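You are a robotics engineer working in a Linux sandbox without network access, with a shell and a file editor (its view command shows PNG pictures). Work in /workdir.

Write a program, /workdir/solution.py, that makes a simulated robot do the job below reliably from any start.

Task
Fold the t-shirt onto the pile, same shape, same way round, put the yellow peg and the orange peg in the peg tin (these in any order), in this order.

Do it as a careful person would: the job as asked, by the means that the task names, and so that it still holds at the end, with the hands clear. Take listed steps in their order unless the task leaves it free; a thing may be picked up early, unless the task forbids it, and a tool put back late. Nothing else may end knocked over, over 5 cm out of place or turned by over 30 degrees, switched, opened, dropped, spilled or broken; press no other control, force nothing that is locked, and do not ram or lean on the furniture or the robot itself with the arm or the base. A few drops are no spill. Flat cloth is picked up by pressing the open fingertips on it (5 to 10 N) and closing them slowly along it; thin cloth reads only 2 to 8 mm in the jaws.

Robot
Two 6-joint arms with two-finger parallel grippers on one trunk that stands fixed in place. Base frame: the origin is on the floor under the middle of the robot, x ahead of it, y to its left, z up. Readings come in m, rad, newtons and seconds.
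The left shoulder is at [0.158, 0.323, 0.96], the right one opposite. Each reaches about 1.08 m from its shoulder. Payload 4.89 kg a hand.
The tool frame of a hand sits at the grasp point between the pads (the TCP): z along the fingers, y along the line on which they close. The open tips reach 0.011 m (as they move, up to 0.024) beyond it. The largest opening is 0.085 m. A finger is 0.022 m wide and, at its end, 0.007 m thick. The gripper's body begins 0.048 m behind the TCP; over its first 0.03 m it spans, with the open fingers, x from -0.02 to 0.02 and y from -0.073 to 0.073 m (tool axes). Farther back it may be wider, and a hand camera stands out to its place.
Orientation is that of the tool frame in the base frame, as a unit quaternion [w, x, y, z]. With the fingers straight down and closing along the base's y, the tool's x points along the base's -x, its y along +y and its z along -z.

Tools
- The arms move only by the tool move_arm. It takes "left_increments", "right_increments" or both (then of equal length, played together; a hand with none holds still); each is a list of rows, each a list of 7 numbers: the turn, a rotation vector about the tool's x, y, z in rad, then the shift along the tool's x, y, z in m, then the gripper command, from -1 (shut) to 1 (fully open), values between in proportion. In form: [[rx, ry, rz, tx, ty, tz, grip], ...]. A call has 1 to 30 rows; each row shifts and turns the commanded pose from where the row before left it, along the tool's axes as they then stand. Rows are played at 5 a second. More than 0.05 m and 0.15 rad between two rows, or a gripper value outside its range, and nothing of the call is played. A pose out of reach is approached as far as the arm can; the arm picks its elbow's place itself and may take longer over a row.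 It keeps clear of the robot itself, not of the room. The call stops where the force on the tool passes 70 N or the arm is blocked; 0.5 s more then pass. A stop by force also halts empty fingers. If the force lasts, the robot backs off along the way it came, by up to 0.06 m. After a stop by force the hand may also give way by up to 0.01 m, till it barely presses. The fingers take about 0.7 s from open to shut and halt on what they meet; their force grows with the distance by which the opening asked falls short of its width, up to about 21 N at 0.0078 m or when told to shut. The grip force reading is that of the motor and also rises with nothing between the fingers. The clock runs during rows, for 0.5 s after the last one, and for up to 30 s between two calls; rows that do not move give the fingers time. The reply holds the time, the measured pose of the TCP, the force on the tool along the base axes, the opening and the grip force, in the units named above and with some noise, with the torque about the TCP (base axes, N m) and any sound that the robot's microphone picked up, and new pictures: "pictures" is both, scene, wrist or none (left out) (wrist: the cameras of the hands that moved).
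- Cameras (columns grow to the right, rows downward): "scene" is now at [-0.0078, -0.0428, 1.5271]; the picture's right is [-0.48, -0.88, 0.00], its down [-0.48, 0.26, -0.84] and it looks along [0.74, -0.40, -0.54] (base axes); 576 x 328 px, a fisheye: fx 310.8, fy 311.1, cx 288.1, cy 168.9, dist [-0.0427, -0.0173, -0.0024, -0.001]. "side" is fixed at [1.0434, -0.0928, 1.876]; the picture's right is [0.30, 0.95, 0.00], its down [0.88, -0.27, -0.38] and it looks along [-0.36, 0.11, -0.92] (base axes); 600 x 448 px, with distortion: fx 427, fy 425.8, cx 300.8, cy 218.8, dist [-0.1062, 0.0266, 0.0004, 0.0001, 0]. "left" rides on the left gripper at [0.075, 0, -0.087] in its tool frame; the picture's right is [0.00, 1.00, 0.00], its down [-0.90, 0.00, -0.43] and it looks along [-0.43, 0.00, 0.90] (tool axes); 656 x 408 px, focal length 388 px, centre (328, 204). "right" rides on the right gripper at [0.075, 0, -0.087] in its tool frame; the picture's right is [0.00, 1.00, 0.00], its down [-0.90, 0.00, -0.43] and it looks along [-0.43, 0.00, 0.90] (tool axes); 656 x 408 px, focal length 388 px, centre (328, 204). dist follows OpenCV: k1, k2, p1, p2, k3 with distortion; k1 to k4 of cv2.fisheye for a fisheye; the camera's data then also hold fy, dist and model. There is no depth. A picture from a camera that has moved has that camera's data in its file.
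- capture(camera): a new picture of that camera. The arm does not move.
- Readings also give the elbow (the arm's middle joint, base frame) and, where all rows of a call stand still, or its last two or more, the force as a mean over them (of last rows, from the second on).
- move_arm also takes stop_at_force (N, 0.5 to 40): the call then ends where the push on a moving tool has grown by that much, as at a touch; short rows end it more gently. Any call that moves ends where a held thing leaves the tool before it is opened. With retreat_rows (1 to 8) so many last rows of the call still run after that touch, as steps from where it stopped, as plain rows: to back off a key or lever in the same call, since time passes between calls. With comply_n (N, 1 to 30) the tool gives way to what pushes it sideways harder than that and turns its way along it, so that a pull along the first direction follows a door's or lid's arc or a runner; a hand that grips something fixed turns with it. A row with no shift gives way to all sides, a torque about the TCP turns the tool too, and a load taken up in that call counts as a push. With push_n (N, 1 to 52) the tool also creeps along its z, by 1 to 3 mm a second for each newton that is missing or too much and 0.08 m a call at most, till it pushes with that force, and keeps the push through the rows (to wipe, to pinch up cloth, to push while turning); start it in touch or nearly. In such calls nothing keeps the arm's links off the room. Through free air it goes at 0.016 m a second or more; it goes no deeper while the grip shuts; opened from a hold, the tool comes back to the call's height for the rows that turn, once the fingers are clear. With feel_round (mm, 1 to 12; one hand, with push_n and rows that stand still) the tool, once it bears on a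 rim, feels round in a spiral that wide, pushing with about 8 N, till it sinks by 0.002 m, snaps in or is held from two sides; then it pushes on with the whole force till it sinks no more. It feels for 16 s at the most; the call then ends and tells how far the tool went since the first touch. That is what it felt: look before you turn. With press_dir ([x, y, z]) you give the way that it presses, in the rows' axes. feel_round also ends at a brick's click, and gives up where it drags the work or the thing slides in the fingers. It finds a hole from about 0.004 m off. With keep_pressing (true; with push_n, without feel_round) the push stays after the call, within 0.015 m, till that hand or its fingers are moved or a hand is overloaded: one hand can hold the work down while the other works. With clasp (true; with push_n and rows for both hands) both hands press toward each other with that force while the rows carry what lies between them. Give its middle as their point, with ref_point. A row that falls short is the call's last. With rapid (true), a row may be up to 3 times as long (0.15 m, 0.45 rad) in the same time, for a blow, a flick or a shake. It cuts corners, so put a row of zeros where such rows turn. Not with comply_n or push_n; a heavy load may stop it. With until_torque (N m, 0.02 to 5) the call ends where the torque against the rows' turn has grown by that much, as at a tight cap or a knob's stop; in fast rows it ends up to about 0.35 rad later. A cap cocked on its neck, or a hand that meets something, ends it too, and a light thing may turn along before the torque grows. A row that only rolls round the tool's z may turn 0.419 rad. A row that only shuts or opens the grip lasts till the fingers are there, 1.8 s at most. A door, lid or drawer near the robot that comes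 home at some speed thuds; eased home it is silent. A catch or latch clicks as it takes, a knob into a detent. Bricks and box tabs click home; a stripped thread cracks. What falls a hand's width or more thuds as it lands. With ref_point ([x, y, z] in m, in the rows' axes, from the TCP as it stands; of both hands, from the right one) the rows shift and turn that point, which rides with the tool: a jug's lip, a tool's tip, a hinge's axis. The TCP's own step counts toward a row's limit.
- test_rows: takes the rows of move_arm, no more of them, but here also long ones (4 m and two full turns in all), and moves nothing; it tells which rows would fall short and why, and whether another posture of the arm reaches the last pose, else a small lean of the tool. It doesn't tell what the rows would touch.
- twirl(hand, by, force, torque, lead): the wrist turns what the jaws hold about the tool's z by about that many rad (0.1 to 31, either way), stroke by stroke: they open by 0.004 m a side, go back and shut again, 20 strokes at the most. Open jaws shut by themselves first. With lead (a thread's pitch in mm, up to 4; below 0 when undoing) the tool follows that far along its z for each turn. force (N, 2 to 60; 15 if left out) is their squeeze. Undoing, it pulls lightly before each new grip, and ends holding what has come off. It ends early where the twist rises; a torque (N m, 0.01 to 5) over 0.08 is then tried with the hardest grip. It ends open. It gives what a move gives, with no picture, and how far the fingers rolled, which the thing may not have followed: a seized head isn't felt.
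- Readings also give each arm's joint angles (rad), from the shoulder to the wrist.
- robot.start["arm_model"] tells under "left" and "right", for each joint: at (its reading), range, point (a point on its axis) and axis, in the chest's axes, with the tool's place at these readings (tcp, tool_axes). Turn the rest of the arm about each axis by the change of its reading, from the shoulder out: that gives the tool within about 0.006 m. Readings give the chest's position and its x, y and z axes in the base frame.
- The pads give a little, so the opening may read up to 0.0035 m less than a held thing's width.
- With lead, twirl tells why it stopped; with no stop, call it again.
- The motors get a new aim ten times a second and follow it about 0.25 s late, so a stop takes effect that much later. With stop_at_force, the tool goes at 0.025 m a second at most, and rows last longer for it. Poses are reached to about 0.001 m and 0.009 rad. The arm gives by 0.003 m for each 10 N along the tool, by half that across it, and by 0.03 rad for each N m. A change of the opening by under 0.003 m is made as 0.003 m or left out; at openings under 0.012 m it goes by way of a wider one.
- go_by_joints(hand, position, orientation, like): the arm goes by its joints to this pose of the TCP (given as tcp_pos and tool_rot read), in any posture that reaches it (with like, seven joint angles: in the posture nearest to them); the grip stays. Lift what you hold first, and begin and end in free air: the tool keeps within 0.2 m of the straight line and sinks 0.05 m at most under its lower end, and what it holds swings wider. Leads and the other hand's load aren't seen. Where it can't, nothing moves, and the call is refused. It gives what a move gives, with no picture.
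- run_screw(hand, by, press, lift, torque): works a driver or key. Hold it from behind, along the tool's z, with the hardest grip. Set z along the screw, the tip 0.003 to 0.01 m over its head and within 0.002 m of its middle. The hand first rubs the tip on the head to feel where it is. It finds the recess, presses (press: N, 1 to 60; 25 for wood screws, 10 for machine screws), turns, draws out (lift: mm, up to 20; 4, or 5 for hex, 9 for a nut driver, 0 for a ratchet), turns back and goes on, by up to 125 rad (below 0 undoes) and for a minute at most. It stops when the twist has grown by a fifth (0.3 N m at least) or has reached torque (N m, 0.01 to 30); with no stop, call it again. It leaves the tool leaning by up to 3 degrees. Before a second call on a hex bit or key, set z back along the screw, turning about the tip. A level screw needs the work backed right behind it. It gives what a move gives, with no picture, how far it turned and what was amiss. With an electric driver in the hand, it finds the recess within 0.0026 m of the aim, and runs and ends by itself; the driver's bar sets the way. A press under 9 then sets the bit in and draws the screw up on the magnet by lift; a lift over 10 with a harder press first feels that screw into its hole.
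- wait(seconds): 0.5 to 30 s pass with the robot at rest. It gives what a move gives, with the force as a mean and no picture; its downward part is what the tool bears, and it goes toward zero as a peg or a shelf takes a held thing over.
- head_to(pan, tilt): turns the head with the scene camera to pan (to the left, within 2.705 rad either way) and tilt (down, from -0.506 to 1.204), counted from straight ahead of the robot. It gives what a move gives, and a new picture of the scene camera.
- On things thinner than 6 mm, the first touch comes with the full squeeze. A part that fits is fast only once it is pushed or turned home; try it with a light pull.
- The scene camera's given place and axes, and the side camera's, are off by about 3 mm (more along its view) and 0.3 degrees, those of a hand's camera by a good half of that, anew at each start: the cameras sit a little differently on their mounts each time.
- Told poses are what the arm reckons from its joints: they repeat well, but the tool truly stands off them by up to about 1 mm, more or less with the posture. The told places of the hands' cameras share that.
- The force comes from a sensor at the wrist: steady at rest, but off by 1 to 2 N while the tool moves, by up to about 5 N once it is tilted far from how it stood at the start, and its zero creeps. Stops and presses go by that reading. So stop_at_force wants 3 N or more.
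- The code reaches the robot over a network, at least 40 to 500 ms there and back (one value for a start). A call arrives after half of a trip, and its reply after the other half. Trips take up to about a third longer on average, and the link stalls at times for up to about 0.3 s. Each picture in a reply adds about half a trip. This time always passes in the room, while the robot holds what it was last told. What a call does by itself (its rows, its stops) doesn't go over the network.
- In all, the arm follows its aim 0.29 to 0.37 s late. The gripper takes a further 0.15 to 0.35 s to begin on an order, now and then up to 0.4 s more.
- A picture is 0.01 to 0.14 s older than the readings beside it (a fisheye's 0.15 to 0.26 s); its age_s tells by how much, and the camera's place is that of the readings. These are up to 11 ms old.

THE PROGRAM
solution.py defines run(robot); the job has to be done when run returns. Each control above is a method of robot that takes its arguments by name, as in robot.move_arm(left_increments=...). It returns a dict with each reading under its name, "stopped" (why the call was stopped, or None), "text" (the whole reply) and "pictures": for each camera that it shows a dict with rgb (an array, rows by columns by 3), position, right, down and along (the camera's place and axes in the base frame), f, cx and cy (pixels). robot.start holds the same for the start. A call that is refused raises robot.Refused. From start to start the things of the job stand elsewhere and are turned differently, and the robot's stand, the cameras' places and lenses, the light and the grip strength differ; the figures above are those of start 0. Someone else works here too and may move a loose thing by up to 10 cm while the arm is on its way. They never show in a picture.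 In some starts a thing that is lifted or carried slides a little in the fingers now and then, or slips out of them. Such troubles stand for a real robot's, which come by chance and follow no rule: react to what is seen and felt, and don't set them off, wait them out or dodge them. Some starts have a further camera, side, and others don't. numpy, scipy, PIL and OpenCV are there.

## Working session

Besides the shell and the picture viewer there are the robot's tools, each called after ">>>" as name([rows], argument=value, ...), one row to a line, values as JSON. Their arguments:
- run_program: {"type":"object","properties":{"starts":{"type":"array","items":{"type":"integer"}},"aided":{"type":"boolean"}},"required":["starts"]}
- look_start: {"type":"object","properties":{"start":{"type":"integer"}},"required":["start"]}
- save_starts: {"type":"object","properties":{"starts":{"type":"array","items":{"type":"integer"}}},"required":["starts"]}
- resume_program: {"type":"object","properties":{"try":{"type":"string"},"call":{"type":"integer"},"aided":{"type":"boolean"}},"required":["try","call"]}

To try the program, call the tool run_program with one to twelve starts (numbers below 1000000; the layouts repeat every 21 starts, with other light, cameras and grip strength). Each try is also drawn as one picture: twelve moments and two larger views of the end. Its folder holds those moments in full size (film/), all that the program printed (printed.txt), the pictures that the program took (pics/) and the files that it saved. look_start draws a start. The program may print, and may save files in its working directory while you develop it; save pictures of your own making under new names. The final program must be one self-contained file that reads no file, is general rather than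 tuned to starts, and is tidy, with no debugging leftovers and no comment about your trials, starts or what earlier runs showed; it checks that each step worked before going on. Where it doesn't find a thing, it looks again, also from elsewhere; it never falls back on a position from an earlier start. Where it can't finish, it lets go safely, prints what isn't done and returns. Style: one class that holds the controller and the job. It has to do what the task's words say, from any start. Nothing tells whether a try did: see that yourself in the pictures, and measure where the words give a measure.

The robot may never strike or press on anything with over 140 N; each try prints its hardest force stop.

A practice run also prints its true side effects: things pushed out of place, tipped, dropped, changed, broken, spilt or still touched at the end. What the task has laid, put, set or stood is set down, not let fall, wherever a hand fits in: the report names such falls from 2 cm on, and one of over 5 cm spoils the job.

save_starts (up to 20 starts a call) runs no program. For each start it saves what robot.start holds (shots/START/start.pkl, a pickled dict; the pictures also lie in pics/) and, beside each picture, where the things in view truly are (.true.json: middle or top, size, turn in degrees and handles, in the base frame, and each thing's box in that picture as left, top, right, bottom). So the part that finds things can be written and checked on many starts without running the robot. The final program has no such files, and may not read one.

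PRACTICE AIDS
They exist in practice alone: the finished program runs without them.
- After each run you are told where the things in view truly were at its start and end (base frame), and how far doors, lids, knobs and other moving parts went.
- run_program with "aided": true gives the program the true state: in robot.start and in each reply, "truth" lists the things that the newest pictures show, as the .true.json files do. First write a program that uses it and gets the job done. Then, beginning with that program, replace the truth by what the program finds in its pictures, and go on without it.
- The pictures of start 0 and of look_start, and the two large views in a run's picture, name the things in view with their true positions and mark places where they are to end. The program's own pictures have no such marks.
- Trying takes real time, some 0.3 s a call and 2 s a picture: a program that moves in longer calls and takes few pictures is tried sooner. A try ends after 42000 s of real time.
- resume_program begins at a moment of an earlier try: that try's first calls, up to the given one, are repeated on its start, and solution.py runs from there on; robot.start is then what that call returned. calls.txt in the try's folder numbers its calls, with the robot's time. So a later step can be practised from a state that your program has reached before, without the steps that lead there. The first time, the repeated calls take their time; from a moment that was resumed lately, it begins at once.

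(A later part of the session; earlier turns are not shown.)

```bash
cd /workdir; sed -n 520,1020p src/main.py
```

```text
        home = parking = self.tin_place()[0].at
        if self.clear_of_work(home) < 0.05:
            parking = self.free_spot(home, 0.07, lambda at: self.clear_of_work(at) > 0.055)
        for name, other in zip(PEGS, PEGS[::-1]):
            def room(at):
                return np.minimum(self.clear_of_work(at) - 0.03, self.distance_to_line(at, home, parking) - 0.125)

            for _ in range(3):
                at = self.places[name]
                if self.clear_of_work(at) > 0.02 and (parking == home or room(at) > -0.015):
                    break
                peg = self.peg_place(name)
                spot = self.free_spot(peg.at, 0.035, lambda at: (room(at) > 0) & (abs(at - self.places[other]) > 0.1))
                self.move_peg(name, peg, Place(spot, 0.0))
        if parking != home:
            self.tin_home, _ = self.tin_place()
            deep = parking.real - 0.35 > parking.imag - self.shirt_line - 0.23
            self.slide_tin(Place(parking, np.pi / 2 if deep else 0.0))

    def lies_in_tin(self, name, tin, size):
        """Whether the last picture shows the whole peg within the tin's walls."""
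        grid, view = self.top_view(self.picture, tin.at, 0.15, 0.015, 0.001)
        local = (grid - tin.at) / self.unit(tin.yaw)
        peg = self.morph(self.coloured(view * (1.8, 1.8, 1), name, -2.5), cv2.MORPH_OPEN, 3)
        inside = local[peg & (abs(local.real) < size.real / 2) & (abs(local.imag) < size.imag / 2)]
        return len(inside) > 250 and self.rectangle(inside)[1].real > 0.055

    def put_pegs_in_tin(self):
        yaw = None
        for name, side in zip(PEGS, (1, -1)):
            for _ in range(6):
                tin, size = self.tin_place()
                yaw = tin.yaw if yaw is None else self.wrap(tin.yaw, yaw, np.pi)
                if self.lies_in_tin(name, tin, size):
                    break
                peg = self.peg_place(name)
                hand = self.nearer_hand(peg.at, tin.at)
                if abs(peg.at - self.shoulder(hand)) > UPRIGHT_REACH + 0.07:
                    spot = self.free_spot(peg.at, 0.05, lambda at: np.min(
                        [abs(at - self.places[thing]) - (0.22 if thing in ("shirt", "pile") else 0.13)
                         for thing in OUTLINES if thing != name], axis=0) > 0)
                    self.move_peg(name, peg, Place(spot, None))
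                    continue
                self.move_peg(name, peg, Place(tin.at + side * (0.018 + 0.014j) * self.unit(yaw), yaw), floor=0.004)
            else:
                raise RuntimeError(f"the {name} is not in the tin")

    # ------------------------------------------------------------------ the pile

    def measure_pile(self):
        """Find the pile's size, its height and the end at which its collar lies."""
        points = self.inspect("pile")
        (at, yaw), self.pile_size = self.rectangle(points)
        local = (points - at) / self.unit(yaw)
        middle = local.real[abs(local.imag) < 0.02]
        notch_ahead = self.pile_size.real / 2 - middle.max() > self.pile_size.real / 2 + middle.min()
        self.pile = Place(at, self.wrap(yaw + (0 if notch_ahead else np.pi)))
        self.pile_height = self.touch("right", at - 0.04 * self.unit(self.pile.yaw), 0.04)

    def see_pile(self, loaded):
        """Where the pile is now, with or without the shirt on it."""
        if loaded:
            self.places["shirt"] = self.pile.at
            at, yaw = self.packet_place()
            yaw = self.wrap(yaw - self.packet_offset.yaw, self.pile.yaw, np.pi / 2)
            at -= self.packet_offset.at * self.unit(yaw)
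        else:
            self.places["pile"] = self.pile.at
            (at, yaw), _ = self.rectangle(self.inspect("pile"))
            yaw = self.wrap(yaw, self.pile.yaw, np.pi)
        self.pile = Place(at, yaw)
        self.places["pile"] = at

    def push_contact(self, start, goal):
        """For pushes along arcs between Places: the way to push in the pile's frame, the point
        of its side to push on, and how hard such a push is to keep steady (above 1: too hard)."""
        turn = goal.yaw - start.yaw
        way = (goal.at - start.at) * self.unit(-start.yaw - turn / 2) / np.sinc(turn / 2 / np.pi)
        feet = 0.42 * (CORNERS.real * self.pile_size.real + 1j * CORNERS.imag * self.pile_size.imag)
        friction = self.unit(np.angle(way[..., None] + 1j * turn[..., None] * feet))
        moment = (np.conj(feet) * friction).imag.sum(-1)
        quarter = np.round(np.angle(friction.sum(-1)) / (np.pi / 2))
        normal = self.unit(quarter * np.pi / 2)
        force = friction.sum(-1) / normal + 1e-6
        depth = np.where(quarter % 2, self.pile_size.imag, self.pile_size.real) / 2
        span = (self.pile_size.real + self.pile_size.imag) / 2 - depth
        offset = -(moment + depth * force.imag) / force.real
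        difficulty = np.maximum(abs(np.angle(force)) / (24 * DEG), abs(offset) / (span - 0.04))
        return normal, (1j * np.clip(offset, 0.05 - span, span - 0.05) - depth) * normal, difficulty

    def along_arc(self, start, goal, part):
        turn = goal.yaw - start.yaw
        bend = self.unit((part - 1) * turn / 2) * np.sinc(part * turn / 2 / np.pi) / np.sinc(turn / 2 / np.pi)
        return Place(start.at + (goal.at - start.at) * part * bend, start.yaw + part * turn)

    def push_cost(self, start, goal, loaded, left_limit):
        normal, contact, difficulty = self.push_contact(start, goal)
        cost = 1 + abs(goal.at - start.at) + difficulty ** 2 + 50 * np.maximum(difficulty - 1, 0)
        for part in (0.0, 0.33, 0.67, 1.0):
            at, yaw = self.along_arc(start, goal, part)
            tip, way = at + (contact - 0.03 * normal) * self.unit(yaw), normal * self.unit(yaw)
            stretch = np.min([abs(tip - 0.266 * np.sin(lean * DEG) * way - self.shoulder("right"))
                              for lean in ((15, 30) if loaded else (-25, 0, 30))], axis=0)
            cost = cost + 100 * np.maximum(stretch - UPRIGHT_REACH, 0)
            if part:
                width = (abs(np.sin(yaw)) * self.pile_size.real + abs(np.cos(yaw)) * self.pile_size.imag) / 2
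                cost = cost + 100 * np.maximum(np.max([0.075 - at.real, at.real - 0.3, at.imag + width - left_limit,
                                                       self.table_ends[0] + 0.14 - at.imag], axis=0), 0)
        return cost

    def next_push(self, goal, loaded, left_limit):
        """The end of the first push on the easiest way of up to three pushes to the goal."""
        random = np.random.default_rng(0)
        start = self.pile
        lateral, yaws = (start.at.imag, goal.at.imag), (start.yaw, goal.yaw)
        at = np.r_[start.at, goal.at, random.uniform(0.08, 0.28, 350)
                   + 1j * random.uniform(min(lateral) - 0.15, max(lateral) + 0.08, 350)]
        yaw = np.r_[yaws, random.uniform(min(yaws) - 0.4, max(yaws) + 0.4, 350)]
        cost = self.push_cost(Place(at[:, None], yaw[:, None]), Place(at[None, :], yaw[None, :]), loaded, left_limit)
        np.fill_diagonal(cost, 0)
        to_goal = (cost + cost[:, 1]).min(axis=1)
        best = 1 + np.argmin((cost[0] + to_goal)[1:])
        return Place(at[best], yaw[best])

    def push_pile(self, goal, loaded):
        """Push the lowest garment along an arc with the right hand's open fingers."""
        normal, contact, _ = self.push_contact(Place(*map(np.array, self.pile)), Place(*map(np.array, goal)))
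        parts = np.linspace(0, 1, 2 + int((abs(goal.at - self.pile.at) + 0.1 * abs(goal.yaw - self.pile.yaw)) / 0.03))
        track = [self.along_arc(self.pile, goal, part) for part in parts]
        middle = track[len(track) // 2]
        twist = self.wrap(middle.yaw + np.angle(normal), self.heading("right", middle.at), np.pi) - middle.yaw

        def pusher(place, gap, height=0.009):
            way = normal * self.unit(place.yaw)
            poses = [Pose(place.at + contact * self.unit(place.yaw) - (gap + 0.011) * way, height,
                          place.yaw + twist, lean * DEG * way, 0.07) for lean in (25, 15, 30, 5, -5, -15, -25)]
            return next((pose for pose in poses if self.spare_reach("right", pose) > 0.008),
                        max(poses, key=lambda pose: self.spare_reach("right", pose)))

        self.move(*self.travel({"right": pusher(track[0], 0.025)}, 0.13), {"rows": 1})
        self.move(*({"right": pusher(place, 0.0)} for place in track), {"rows": 1}, {"right": pusher(goal, 0.025)})
        self.pile = goal

    def slide_pile(self, goal, loaded, left_limit, slack):
        """Push the pile till it stands within this distance of a Place, and turned about as little."""
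        for attempt in range(7):
            miss = max(abs(self.pile.at - goal.at), 0.13 * abs(self.pile.yaw - goal.yaw))
            if miss < slack * (1 + 0.35 * max(attempt - 2, 0)):
                return
            self.push_pile(self.next_push(goal, loaded, left_limit), loaded)
            self.see_pile(loaded)
        raise RuntimeError("the pile would not go where it should")

    def plan_work(self):
        """Choose where the pile will stand, as far right as the left hand can work, and the shirt will lie."""
        lines = np.arange(*self.table_ends, 0.005)
        stretch = np.maximum(*(abs(corner + 1j * lines - self.shoulder("left"))
                               for corner in (0.18 + 0.075j, -0.01 - 0.12j)))
        line = min(lines[stretch < max(0.985, stretch.min() + 0.02)].min(), self.table_ends[1] - 0.56)
        self.pile_spot = Place(complex(0.11, line), -np.pi / 2)
        self.shirt_line = line + 0.32

    # ------------------------------------------------------------------ the shirt

    def holds_cloth(self, hand):
        return self.opening(hand) > 0.0012

    def pinch(self, grips, floor=0.0, taut=False):
        """Press the open fingertips on the cloth and close them, till both hands hold some.

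        On cloth that lies taut, the hands draw together by as much as their fingers gather between them.
        """
        middle = np.mean([pose.at for pose in grips.values()])
        grips = {hand: self.level_in_reach(hand, pose._replace(height=floor + 0.05)) for hand, pose in grips.items()}

        def at(height, gathered=0.0, shut=False):
            poses = {}
            for hand, pose in grips.items():
                inward = np.angle(middle - pose.at)
                slack = taut * gathered * pose.width / 2 * abs(np.sin(inward - pose.yaw)) * self.unit(inward)
                poses[hand] = pose._replace(at=pose.at + slack, width=0.0 if shut else pose.width,
                                            height=floor + height + 0.011 * np.sin(abs(pose.lean)))
            return poses

        approach = self.travel(at(0.05), floor + 0.1)
        for depth in (0.0005, 0.0015, 0.0025):
            self.move(*approach, at(0.008), {**at(-depth), "rows": 2}, *[at(-depth, 0.4)] * taut,
                      {**at(-depth, 1, True), "rows": 4}, {"rows": 3})
            grips = {hand: pose._replace(at=pose.at + 0.008 * self.unit(np.angle(middle - pose.at)))
                     for hand, pose in grips.items() if not self.holds_cloth(hand)}
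            if not grips:
                self.picked = dict(self.aim)
                return
            approach = [at(0.03, 1, True), {**at(0.03), "rows": 2}]
        raise RuntimeError("the fingers got no hold of the shirt")

    def let_go(self, away, opening=0.035):
        """Open the hands and draw them off the cloth, each by its shift."""
        opened = {hand: self.aim[hand]._replace(width=opening, height=self.aim[hand].height + 0.003) for hand in away}
        self.move({**opened, "rows": 2}, {"rows": 1},
                  {hand: self.raised(hand, pose._replace(at=pose.at + away[hand]), pose.height + 0.07)
                   for hand, pose in opened.items()})

    def carry_cloth(self, *steps, **options):
        """Move with cloth in both hands and tell whether it stayed there; if not, put it back."""
        if not self.move(*steps, **options)["stopped"] and all(map(self.holds_cloth, HANDS)):
            return True
        self.put_back()
        return False

    def put_back(self):
        self.move({hand: self.raised(hand, pose, pose.height + 0.015) for hand, pose in self.picked.items()})
        self.let_go({hand: 0j for hand in HANDS})

    def heap_mismatch(self, hand, points):
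        """The area in which a hand's camera shows the shirt elsewhere than on these places."""
        step = 0.003
        grid, view = self.top_view(self.call("capture", camera=hand)["pictures"][hand], points.mean(), 0.25, 0.01, step)
        cells = np.round((points - grid[0, 0]) / step)
        before = np.zeros(grid.shape, bool)
        before[tuple(np.clip(part, 0, len(grid) - 1).astype(int) for part in (cells.real, cells.imag))] = True
        changed = np.where(before, self.coloured(view, "wood"), self.coloured(view, "shirt"))
        return self.morph(changed & self.on_table(grid), cv2.MORPH_OPEN, 7).sum() * step ** 2

    def heap_grips(self):
        """Bring the hands over the two ends of the heap's longest span, and return their grips."""
        for _ in range(3):
            points = self.inspect("shirt")
            way = max(self.unit(np.arange(0, 180, 2) * DEG), key=lambda way: np.ptp((points / way).real))
            along = (points / way).real
            ends = {"left": along > along.max() - 0.031, "right": along < along.min() + 0.031}
            grips = {hand: self.grip_pose(hand, points[ends[hand]].mean(), np.angle(way) + twist * DEG, 0.05, play=40)
                     for hand, twist in (("left", 160), ("right", 70))}
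            if None in grips.values():
                raise RuntimeError("the shirt is out of reach")
            self.move(*self.travel({hand: self.raised(hand, pose, 0.1) for hand, pose in grips.items()}, 0.1),
                      {"rows": 1})
            if max(self.heap_mismatch(hand, points) for hand in HANDS) < 0.002:
                break
        return grips

    def spread_line(self):
        """The line on which the heap is laid out: clear of the pile, and as far as may be between the arms."""
        between = (self.shoulder("left") + self.shoulder("right")).imag / 2
        return min(self.shirt_line, max(between + 0.08, self.pile.at.imag + 0.4))

    def spread_shirt(self):
        """Lift the heap by its ends, swing it out over the table and draw it down toward the edge."""
        line = self.spread_line()

        def hang(depth, height, slope=0.016, skew=0, stride=0.048):
            poses = {hand: Pose(complex(depth, line) + 0.13j * side * self.unit(skew * DEG),
                                height - side * slope, -side * 70 * DEG, 40 * DEG * self.unit(-side * 70 * DEG), 0.0)
                     for hand, side in SIDE.items()}
            return {**{hand: self.in_reach(hand, pose) for hand, pose in poses.items()}, "stride": stride}

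        far = next((depth for depth in np.arange(0.28, 0.2, -0.01)
                    if abs(hang(depth, 0.43)["right"].lean) < 62 * DEG), 0.2)
        self.pinch(self.heap_grips())
        if (self.carry_cloth({**{hand: self.raised(hand, self.aim[hand], 0.15) for hand in HANDS}, "stride": 0.08},
                             hang(0.1, 0.4, stride=0.08), hang(far - 0.28, 0.46, stride=0.08), {"rows": 1})
                and self.carry_cloth(hang(far, 0.43, stride=0.14), hang(far - 0.05, 0.26, stride=0.12),
                                     hang(0.09, 0.1, 0.008, 6, 0.07), hang(0.02, 0.022, 0, 11))):
            self.let_go({hand: 0.05j * side for hand, side in SIDE.items()}, 0.04)
            self.places["shirt"] = complex(0.15, line)

    def see_spread_shirt(self):
        """A grid of places on the table, and those that the shirt and its print cover; None if it is a heap."""
        at = complex(0.15, self.places["shirt"].imag - 0.02)
        picture = self.look_at(self.nearer_hand(at), at, 0.42, way=0.0)
        grid, view = self.top_view(picture, at, 0.33, 0.004, 0.0015)
        cloth = self.patches(self.morph(self.coloured(view, "shirt") & (grid.real > -0.04), cv2.MORPH_CLOSE, 7))
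        if not cloth or cloth[0].sum() * 0.0015 ** 2 < 0.045:
            return None
        return grid, cloth[0], self.print_in(view, cloth[0])

    def print_in(self, view, cloth):
        """The disc in the middle of the shirt's print."""
        mask = self.morph(self.coloured(view, "print") & cloth, cv2.MORPH_OPEN, 7)
        return (self.patches(mask) + [mask])[0]

    def hem_grips(self):
        """Grips on the corners of the hem. A shirt that is still a heap is spread out first."""
        for _ in range(3):
            spread = self.see_spread_shirt()
            if spread:
                inner = spread[0][self.morph(spread[1], cv2.MORPH_ERODE, 33)]
                grips = {}
                for hand, side in SIDE.items():
                    beyond = np.maximum(abs(inner - self.shoulder(hand)) - UPRIGHT_REACH - 0.12, 0)
                    corner = inner[np.argmax((inner / self.unit(side * 42 * DEG)).real - 10 * beyond)]
                    grips[hand] = self.grip_pose(hand, corner, 0.0, PINCH_WIDTH, play=45)
                if None in grips.values():
                    raise RuntimeError("the shirt's hem is out of reach")
                if (grips["left"].at - grips["right"].at).imag > 0.14:
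                    return grips
            self.spread_shirt()
        raise RuntimeError("the shirt would not spread out")

    def straighten_shirt(self):
        """Hang the shirt by its hem, so that its chest unrolls, and draw it back up over the table's edge."""
        grips = self.hem_grips()
        self.pinch(grips, taut=True)
        span = self.aim["left"].at - self.aim["right"].at
        start = self.aim["right"].at + span / 2

        def hang(middle, height, line=1j, stride=0.048):
            poses = {hand: Pose(middle + side * (abs(span) / 2 + 0.004) * line, height,
                                grips[hand].yaw + np.angle(line / span), 0j, 0.0) for hand, side in SIDE.items()}
            return {**{hand: self.in_reach(hand, pose) for hand, pose in poses.items()}, "stride": stride}

        def at(depth):
            return complex(depth, self.shirt_line)

        far = next((depth for depth in np.arange(0.27, 0.22, -0.005)
                    if all(abs(hang(at(depth), 0.02)[hand].lean) < 52 * DEG for hand in HANDS)), 0.22)
        if not (self.carry_cloth(hang(start - 0.02, 0.08, span / abs(span)), hang(at(0.1), 0.33, stride=0.07),
                                 hang(at(-0.05), 0.46, stride=0.06), {"rows": 2})
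                and self.carry_cloth(hang(at(-0.05), 0.27, stride=0.06), hang(at(0.06), 0.16),
                                     hang(at(far - 0.06), 0.04), hang(at(far), 0.012))):
            return False
        self.let_go({hand: 0.02j * side for hand, side in SIDE.items()})
        self.places["shirt"] = at(0.15)
        return True

    def waist(self):
        """The line on which the shirt is to be halved: its ends, and where the print lies from its middle.

        None unless the shirt lies spread out and face up.
        """
        spread = self.see_spread_shirt()
        if not spread or spread[2].sum() < 60:
            return None
        grid, cloth, disc = spread
        points = grid[cloth]
        lateral = np.median(points.imag[points.real > 0.12]) + np.arange(-0.08, 0.081, 0.01)
        hem = np.array([points.real[abs(points.imag - line) < 0.002].max(initial=0) for line in lateral])
        pairs = np.triu_indices(len(lateral), 5)
        slope = np.median(np.subtract.outer(hem, hem)[pairs] / np.subtract.outer(lateral, lateral)[pairs])
        down = self.unit(-np.arctan(slope))
        middle = complex(np.median(hem - slope * (lateral - lateral.mean())), lateral.mean()) - HEM_HALF * down
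        local = (points - middle) / down
        ends = {}
        for hand, side in SIDE.items():
            half = min((side * local.imag)[abs(local.real - ahead) < 0.003].max(initial=0) + 0.15 * ahead
                       for ahead in np.arange(0, 0.061, 0.01))
            ends[hand] = middle + 1j * side * (half - 0.022) * down
        return ends, (grid[disc].mean() - (ends["left"] + ends["right"]) / 2) / down

    def halve_onto_pile(self, least_span):
        """Lift the shirt by its waist and lay it on the pile, the hem half under the chest."""
        waist = self.waist()
        if not waist:
            return False
        ends, disc = waist
        span, middle = ends["left"] - ends["right"], (ends["left"] + ends["right"]) / 2
        if abs(span) < least_span or abs(disc + 0.075) > 0.03:
            return False
        self.pinch({hand: Pose(at, 0.0, self.wrap(np.angle(-span), -np.pi / 2), 0j, PINCH_WIDTH)
                    for hand, at in ends.items()})
        collar = self.unit(self.pile.yaw)
        first, last = np.angle(span), self.wrap(self.pile.yaw - np.pi / 2, np.pi)

        def hold(centre, line, height, lean=0.0):
            """The left wrist leans out of the way of the right one, which works beyond it."""
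            return {hand: self.in_reach(hand, Pose(centre + side * (abs(span) / 2 + 0.001) * self.unit(line), height,
                                                   self.wrap(line - np.pi, -np.pi / 4),
                                                   (hand == "left") * lean * DEG * collar, 0.0))
                    for hand, side in SIDE.items()}

        def over_pile(ahead, height):
            aside = disc.imag + PINCH_LINE - 0.002 - HALF_WIDTH
            return hold(self.pile.at + complex(ahead, aside) * collar, last, self.pile_height + height, 30)

        turn = [hold(middle + (self.pile.at - middle) * part, first + (last - first) * part, 0.31, 40 * part)
                for part in (0.0, 0.25, 0.5, 0.75)]
        if not (self.carry_cloth(hold(middle, first, 0.12), *turn, over_pile(0.125, 0.26), {"rows": 2})
                and self.carry_cloth(over_pile(0.125, 0.21), over_pile(0.03, 0.14), over_pile(-0.05, 0.06),
                                     over_pile(-0.098, 0.02))):
            return False
        self.let_go({hand: -0.03 * collar for hand in HANDS})
        self.places["shirt"] = self.pile.at
        return True

    def tuck(self, side, line, end):
        """Lift one side of the halved shirt by this fold line, and lay it down with its flap underneath.

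        The line, and the end to which the shirt is then drawn by it, count outward from the pile's middle.
        """
        collar = self.unit(self.pile.yaw)
        outward = 1j * side * collar

        def hands(inward, part, height, line=line, width=0.0):
            return {hand: self.level_in_reach(hand, Pose(
                self.pile.at + ahead * collar + (line - inward * REACH_IN * lift / TUCK_SPOTS["right"][1]) * outward,
                self.pile_height + part * lift + height, self.pile.yaw + (np.pi if hand == "right" else 0),
                SIDE[hand] * (28 if hand == "left" else 10) * DEG * collar, width))
                for hand, (ahead, lift) in TUCK_SPOTS.items()}

        self.pinch(hands(0, 0, 0, width=TUCK_WIDTH), self.pile_height)
        if not (self.carry_cloth(hands(0.35, 0.5, 0), hands(1, 1, 0), {"rows": 1}, pictures="wrist")
                and self.carry_cloth(hands(0.88, 0.7, 0), hands(0.41, 0.25, 0.005), hands(0.06, 0, 0.024),
                                     {**hands(0, 0, 0.02, end), "stride": 0.02})):
            return False
        self.let_go({hand: 0.03 * outward for hand in HANDS})
        return True

    def print_offset(self):
        """How far the print lies to the left of the pile's middle, as seen toward the collar."""
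        picture = self.look_at("right", self.pile.at, 0.3, way=self.pile.yaw + np.pi)
        grid, view = self.top_view(picture, self.pile.at, 0.25, self.pile_height + 0.015, 0.0015)
        cloth = self.patches(self.morph(self.coloured(view, "shirt"), cv2.MORPH_CLOSE, 7))
        disc = self.print_in(view, cloth[0]) if cloth else np.zeros(1)
        if disc.sum() < 60:
            raise RuntimeError("the shirt does not lie face up on the pile")
        return ((grid[disc].mean() - self.pile.at) / self.unit(self.pile.yaw)).imag

    def tuck_sides(self):
        """Fold both sides under. The fingers need the pile beneath them, so each side is drawn there first."""
        for side, target in ((1, HALF_WIDTH - PINCH_LINE), (-1, 0.0)):
            for _ in range(3):
                middle = side * self.print_offset()
                line = min(middle + HALF_WIDTH, PINCH_LINE + 0.003)
                if self.tuck(side, line, line + target - middle - TUCK_WIDTH / 3):
                    break
            else:
                raise RuntimeError("a side of the shirt would not tuck under")

    def packet_place(self):
        at = self.pile.at
        picture = self.look_at("right", at, 0.33)
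        grid, view = self.top_view(picture, at, 0.25, self.pile_height + 0.005, 0.0015)
        cover = self.coloured(view, "shirt") | self.coloured(view, "pile") & self.on_table(grid, 0.02)
        return self.rectangle(grid[self.patches(self.morph(cover, cv2.MORPH_OPEN, 7))[0]])[0]

    def bring_pile(self):
        if self.pile_home is None:
            self.see_pile(False)
            self.pile_home = self.pile
        self.slide_pile(self.pile_spot, False, self.shirt_line - 0.18, 0.02)

    def fold_shirt(self):
        self.spread_shirt()
        for least_span in (0.235, 0.21, 0.2):
            if self.straighten_shirt():
                self.bring_pile()
                if self.halve_onto_pile(least_span):
                    break
        else:
            raise RuntimeError("the shirt would not lie straight")
        self.tuck_sides()
        at, yaw = self.packet_place()
        self.packet_offset = Place((at - self.pile.at) / self.unit(self.pile.yaw),
                                   self.wrap(yaw - self.pile.yaw, 0, np.pi / 2))

    # ------------------------------------------------------------------ the job

    def measure_table(self):
        """Feel for the table's height at a bare place."""
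        spot = self.free_spot(self.places["pile"], 0.03, lambda at: np.min(
            [abs(at - place) - OUTLINES[name][2] - 0.03 for name, place in self.places.items()], axis=0) > 0)
        self.felt = self.touch(self.nearer_hand(spot), spot, 0.0)

    def prepare(self):
        self.survey()
        self.measure_table()
        self.plan_work()
        self.measure_pile()
        self.make_room()

    def restore(self):
        """Put the pile and the tin back where they stood."""
        if self.pile_home:
            self.slide_pile(self.pile_home, self.packet_offset is not None, self.shirt_line, 0.013)
        if self.tin_home:
            self.slide_tin(self.tin_home)

    def stand_back(self):
        """Set down what a hand may still hold, and draw both hands away."""
        for hand in HANDS:
            if self.aim[hand].width == 0:
                if self.holds_cloth(hand) and self.on_table(self.aim[hand].at):
                    self.move({hand: self.aim[hand]._replace(height=0.005)}, stop_at_force=4)
                self.let_go({hand: 0j})
        self.rest()

    def do_job(self):
        steps = [(self.prepare, "making room"), (self.fold_shirt, "folding the t-shirt onto the pile"),
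                 (self.restore, "putting the pile and the tin back"), (self.put_pegs_in_tin, "putting the pegs in the tin")]
        for index, (step, _) in enumerate(steps):
            try:
                step()
            except (RuntimeError, self.robot.Refused) as trouble:
                print(f"Stopped: {trouble}. Not done: {'; '.join(name for _, name in steps[index:])}.")
                break
        self.stand_back()


def run(robot):
    LaundryRobot(robot).do_job()
```

```bash
cd /workdir; cat dev/build.sh; cat dev/log.py; cat dev/r3.py; cat dev/w3.py; cat dev/many.sh; ls dev runs
```

```text
#!/bin/bash
cd /workdir; python - <<'P' > /tmp/key.py
import pickle
print('KEY=',{tuple(pickle.load(open(f'shots/{n}/start.pkl','rb'))['left_tcp_pos']):n for n in range(40)})
P
cat src/main.py dev/log.py /tmp/key.py dev/$1 > solution.py; python -c "import solution; print(len(solution.KEY))"


import time as _time, sys as _sys, traceback as _tb
np.set_printoptions(precision=3, suppress=True, linewidth=200)
class Dev(LaundryRobot):
    truth = {}
    def __init__(s, robot):
        s.t0 = _time.time(); s.n = 0; super().__init__(robot); s.note(robot.start)
    def log(s, *a): print(f"[{s.n} {s.readings['time_s']:.1f}|{_time.time()-s.t0:.0f}]", *a, flush=True)
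    def note(s, r):
        for t in r.get('truth') or []: s.truth[t['name']] = t
    def true(s, name):
        key = {'tin': 'peg tin', 'shirt': 'sky', 'pile': 'red'}.get(name, name)
        for k, t in s.truth.items():
            if key in k and 'goal' not in k:
                return f"true {s.to_table(t.get('centre', t.get('top'))):.3f} {t.get('yaw', 0) - np.angle(s.inward) / DEG:.0f}" + (
                    ' corners ' + ' '.join(f'{s.to_table(c):.3f}' for c in t['own_corners']) + f" neck {s.to_table(t['neck']):.3f} top {t.get('top_z')}" if 'own_corners' in t else '')
        return ''
    def call(s, control, **k):
        r = super().call(control, **k); s.n += 1; s.note(r)
        f = _sys._getframe(1); names = []
        while f and len(names) < 3:
            if f.f_code.co_name not in ('move', 'call', '<lambda>', '<genexpr>'): names.append(f.f_code.co_name)
            f = f.f_back
        hs = [h for h in HANDS if h + '_increments' in k]
        s.log(control, '<'.join(names), len(k[hs[0] + '_increments']) if hs else k.get('camera', ''), 'R' if k.get('rapid') else '',
              *[f"{h[0]}: {s.measured_pose(h, s.aim[h].width, 0).at:.3f} z{s.measured_pose(h, s.aim[h].width, 0).height:.3f} F{s.force(h)} o{s.opening(h)}" for h in hs],
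              *(['PICS', *r['pictures']] if control == 'move_arm' and r.get('pictures') else []))
        for l in r['text'].split('\n'):
            if not l.startswith(('time_s', 'left_', 'right_', 'chest', 'head pan', 'left joints', 'right joints', 'taken')): print('   !', l[:250])
        return r
    def snap(s, *cams):
        for c in cams:
            try: s.call('capture', camera=c)
            except s.robot.Refused: pass
    def survey(s):
        super().survey(); s.log('>> table', s.origin, np.angle(s.inward) / DEG, np.array(s.table_ends))
        for n, p in s.places.items(): s.log('>> survey', n, f'{p:.3f}', s.true(n))
    def peg_place(s, name):
        p = super().peg_place(name); s.log('>>', name, f'{p.at:.3f} {p.yaw/DEG:.0f}', s.true(name)); return p
    def tin_place(s):
        p, size = super().tin_place(); s.log('>> tin', f'{p.at:.3f} {p.yaw/DEG:.0f} size {size:.3f}', s.true('tin')); return p, size
    def lies_in_tin(s, *a):
        x = super().lies_in_tin(*a); s.log('>> in tin', a[0], x, s.true(a[0])); return x
    def measure_pile(s):
        super().measure_pile(); s.log('>> pile', f'{s.pile.at:.3f} {s.pile.yaw/DEG:.1f} size {s.pile_size:.3f} h {s.pile_height:.4f}', s.true('pile'))
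    def see_pile(s, loaded):
        super().see_pile(loaded); s.log('>> see pile', f'{s.pile.at:.3f} {s.pile.yaw/DEG:.1f}', s.true('pile'))
    def push_pile(s, goal, loaded):
        d = s.push_contact(Place(*map(np.array, s.pile)), Place(*map(np.array, goal)))
        s.log(f'>> push {s.pile.at:.3f} {s.pile.yaw/DEG:.0f} -> {goal.at:.3f} {goal.yaw/DEG:.0f} diff {d[2]:.2f} dir {np.angle(d[0])/DEG:.0f}'); super().push_pile(goal, loaded)
    def move_peg(s, n, p, g, **k):
        x = super().move_peg(n, p, g, **k); s.log(f'>> moved {n} {p.at:.3f} -> {g.at:.3f}', x); return x
    def key(s): return KEY[min(KEY, key=lambda k: np.linalg.norm(np.subtract(k, s.robot.start['left_tcp_pos'])))]
class Try(Dev):
    film=False
    def call(s,control,**k):
        if s.film and control=='move_arm' and 'pictures' not in k: k['pictures']='scene'
        return super().call(control,**k)
    def rel(s):
        t=next((t for k,t in s.truth.items() if 'sky' in k and 'goal' not in k),None)
        if not t: return ''
        f=lambda p:f"({((s.to_table(p)-s.pile.at)/s.unit(s.pile.yaw))*1000:.0f} z{(p[2]-0.74)*1000:.0f})"
        return 'own '+' '.join(map(f,t['own_corners']))+' neck '+f(t['neck'])+' out '+' '.join(map(f,t['corners']))+f" top {t['top_z']-0.74:.3f}"
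    def put_back(s): s.log('>> PUT BACK'); s.snap('left','right'); super().put_back()
    def look_at(s,*a,**k):
        f=s.film; s.film=False; p=super().look_at(*a,**k); s.film=f; return p
    def measure_table(s): super().measure_table(); s.log(f'>> felt {s.felt:.4f}',s.force('right'),s.force('left'))
    def heap_mismatch(s,*a): x=super().heap_mismatch(*a); s.log(f'>> mismatch {x:.5f}'); return x
    def spread_shirt(s):
        s.log('>> spots',s.pile_spot,s.shirt_line,s.spread_line()); s.film=True; super().spread_shirt(); s.log('>> spread',s.true('shirt'))
    def see_spread_shirt(s):
        x=super().see_spread_shirt(); s.log('>> area',x and (x[1].sum()*0.0015**2,x[2].sum())); return x
    def straighten_shirt(s): x=super().straighten_shirt(); s.log('>> straight',x,s.true('shirt')); s.film=False; return x
    def waist(s):
        x=super().waist(); s.log('>> waist',x and (np.array([*x[0].values(),x[1]]),abs(x[0]['left']-x[0]['right'])),s.true('shirt')); s.film=True; return x
    def halve_onto_pile(s,*a): x=super().halve_onto_pile(*a); s.log('>> halved',x); return x
    def print_offset(s): o=super().print_offset(); s.log(f'>> print {o:.3f}',s.rel()); return o
    def tuck(s,*a): x=super().tuck(*a); s.log('>> tucked',x,np.array(a)); return x
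    def side_look(s,at,h,way,lean):
        p=s.in_reach('right',Pose(at,h,way,lean,FULL_OPENING)); f=s.film; s.film=False; s.move(*s.travel({'right':p},0.2),{'rows':1}); s.call('capture',camera='right'); s.film=f
    def tuck_sides(s):
        super().tuck_sides(); s.print_offset(); c=s.unit(s.pile.yaw)
        s.side_look(s.pile.at+0.17+0.12*c,0.11,2.5,0j); s.side_look(s.pile.at-0.17+0.03*c,0.08,0.0,55*DEG); s.rest()
        s.log(f'>> final pile {s.pile.at:.4f} {s.pile.yaw:.4f} {s.origin:.4f} {s.inward:.4f}'); s.film=False
    def packet_place(s):
        p=super().packet_place(); s.log(f'>> packet {p.at:.3f} {p.yaw/DEG:.0f}',s.rel(),'| red',s.true('pile'),'white',s.true('white')); return p
V1=dict(TUCK_SPOTS={"right":(0.045,0.135),"left":(-0.075,0.1)}); V2=dict(TUCK_WIDTH=0.045,PINCH_LINE=0.064); V3=dict(TUCK_SPOTS={"right":(0.058,0.15),"left":(-0.07,0.11)})
VAR={2:{},5:V1,6:V2,7:V3,13:{},15:{},18:V1,32:V2,33:V3,34:V3,36:V2,38:{}}
def run(robot):
    try:
        t=Try(robot); v=VAR.get(t.key(),{}); globals().update(v); print('>> var',t.key(),v); t.do_job()
    except Exception: print(_tb.format_exc())
    print(' '*3000)
"""kinematic dry run of the whole job on the local model, with arm clearance"""
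import sys; sys.path[:0]=['/workdir/dev','/workdir']
from world import *; import solution as S, arms
kw=eval('dict('+sys.argv[2]+')'); MAT={k:kw.pop(k) for k in list(kw) if k in('ell','mu','mut','h','drag','fric','quad','seam','ks','kc','L')}; O=kw.get; MAT.setdefault('mut',0.8)
if O('edge'): EDGE[O('n')]=O('edge')
r=World(O('n',3),O('pa',0),**MAT); DEG=S.DEG
class T(S.Try):
    def move(s,*steps,**o):
        cur=dict(s.aim); worst=(9,); name=sys._getframe(1).f_code.co_name+'<'+sys._getframe(2).f_code.co_name
        for st in steps:
            nxt={h:st.get(h,cur[h]) for h in HANDS}
            for t in (0.33,0.67,1):
                P={h:S.Pose(*(a+(b-a)*t for a,b in zip(cur[h],nxt[h]))) for h in HANDS}; c=arms.clearance(s,P); worst=min(worst,c+tuple(f'{p.at:.2f} z{p.height:.2f}' for p in P.values()))
                for h,p in P.items():
                    sp=s.spare_reach(h,p); q=p.yaw-s.heading(h,p.at)
                    if sp<0.0 or t==1 and h in st and (abs(q)>2.9 or abs(p.lean)>55*DEG): print(f'  ? {name} {h} at {p.at:.2f} z{p.height:.2f} spare {sp:.3f} q6 {q/DEG:.0f} lean {abs(p.lean)/DEG:.0f}')
            cur=nxt
        if worst[0]<0.025: print(f'  ? {name} clearance {worst[0]:.3f}',worst[1:])
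        return super().move(*steps,**o)
    def true(s,n): return ''
    def key(s): return O('n',3)
    def pinch(s,G,*a,**k):
        if s.stage in 'AD' or O('dry'):
            r.cloth=False; hc=s.holds_cloth; s.holds_cloth=lambda h:True
        super().pinch(G,*a,**k)
    def put(s,hem,line): r.heap=None; r.cloth=True; r.edge=0; r.c.flat((abs(s.origin)+hem-0.43,line),np.pi,1); r.run(0.2); s.__dict__.pop('holds_cloth',0)
    def spread_shirt(s): s.stage='A'; s.e=r.edge; super().spread_shirt(); s.put(0.28,s.spread_line())
    def straighten_shirt(s): s.stage='D'; x=super().straighten_shirt(); s.put(s.aim['left'].at.real+0.026,s.shirt_line); return x
    def halve_onto_pile(s,*a):
        s.stage='M'; x=super().halve_onto_pile(*a)
        if O('dry'): s.print_offset=lambda:0.0; s.packet_place=lambda:s.pile; s.restore=s.put_pegs_in_tin=lambda:0
        return x
    def carry_cloth(s,*a,**k):
        x=super().carry_cloth(*a,**k)
        if s.stage=='M': r.edge=s.e
        return x
    def print_offset(s): r.shot('',size=0.4); return super().print_offset()
try: T(r).do_job()
finally:
    r.shot('end',size=0.4); cv2.imwrite(f'/workdir/v/{sys.argv[1]}.png',np.hstack(r.shots))
#!/bin/bash
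# many.sh script "args1" "args2" ... -> v/s.png
export OMP_NUM_THREADS=1 OPENBLAS_NUM_THREADS=1; cd /workdir; sc=$1; shift; rm -f v/m[0-9]*.png; i=0
for a in "$@"; do printf 'm%02d\0%s\0' $i "$a"; i=$((i+1)); done | xargs -0 -n2 -P2 sh -c "timeout 560 python3 dev/$sc \"\$0\" \"\$1\" > v/\$0.txt 2>&1 || tail -4 v/\$0.txt"
python3 dev/sheet.py ${COLS:-1} ${SC:-1} v/m[0-9]*.png
dev:
arms.py
build.sh
cam.py
cloth.py
d1.py
e1.py
e2.py
e3.py
e4.py
e5.py
fake.py
grid.py
h.py
jit.py
k1.py
kvar.py
lib.py
log.py
many.sh
pv.py
r1.py
r2.py
r3.py
sheet.py
simrobot.py
stage.py
t1.py
t2.py
t3.py
t4.py
t5.py
top.py
vtest.py
vtest2.py
w1.py
w2.py
w3.py
world.py

runs:
003_start0
004_start10
004_start12
004_start14
005_start10
006_start10
006_start12
006_start14
006_start24
006_start3
006_start31
007_start14
008_start0
008_start13
008_start14
008_start17
008_start19
008_start3
008_start8
008_start9
009_start0
009_start1
009_start11
009_start13
009_start14
009_start16
009_start19
009_start20
009_start3
009_start4
009_start8
009_start9
010_start21
010_start22
010_start23
010_start25
010_start26
010_start27
010_start28
010_start29
010_start34
010_start35
010_start37
010_start39
011_start13
011_start15
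011_start18
011_start2
011_start32
011_start33
011_start34
011_start36
011_start38
011_start5
011_start6
011_start7
```

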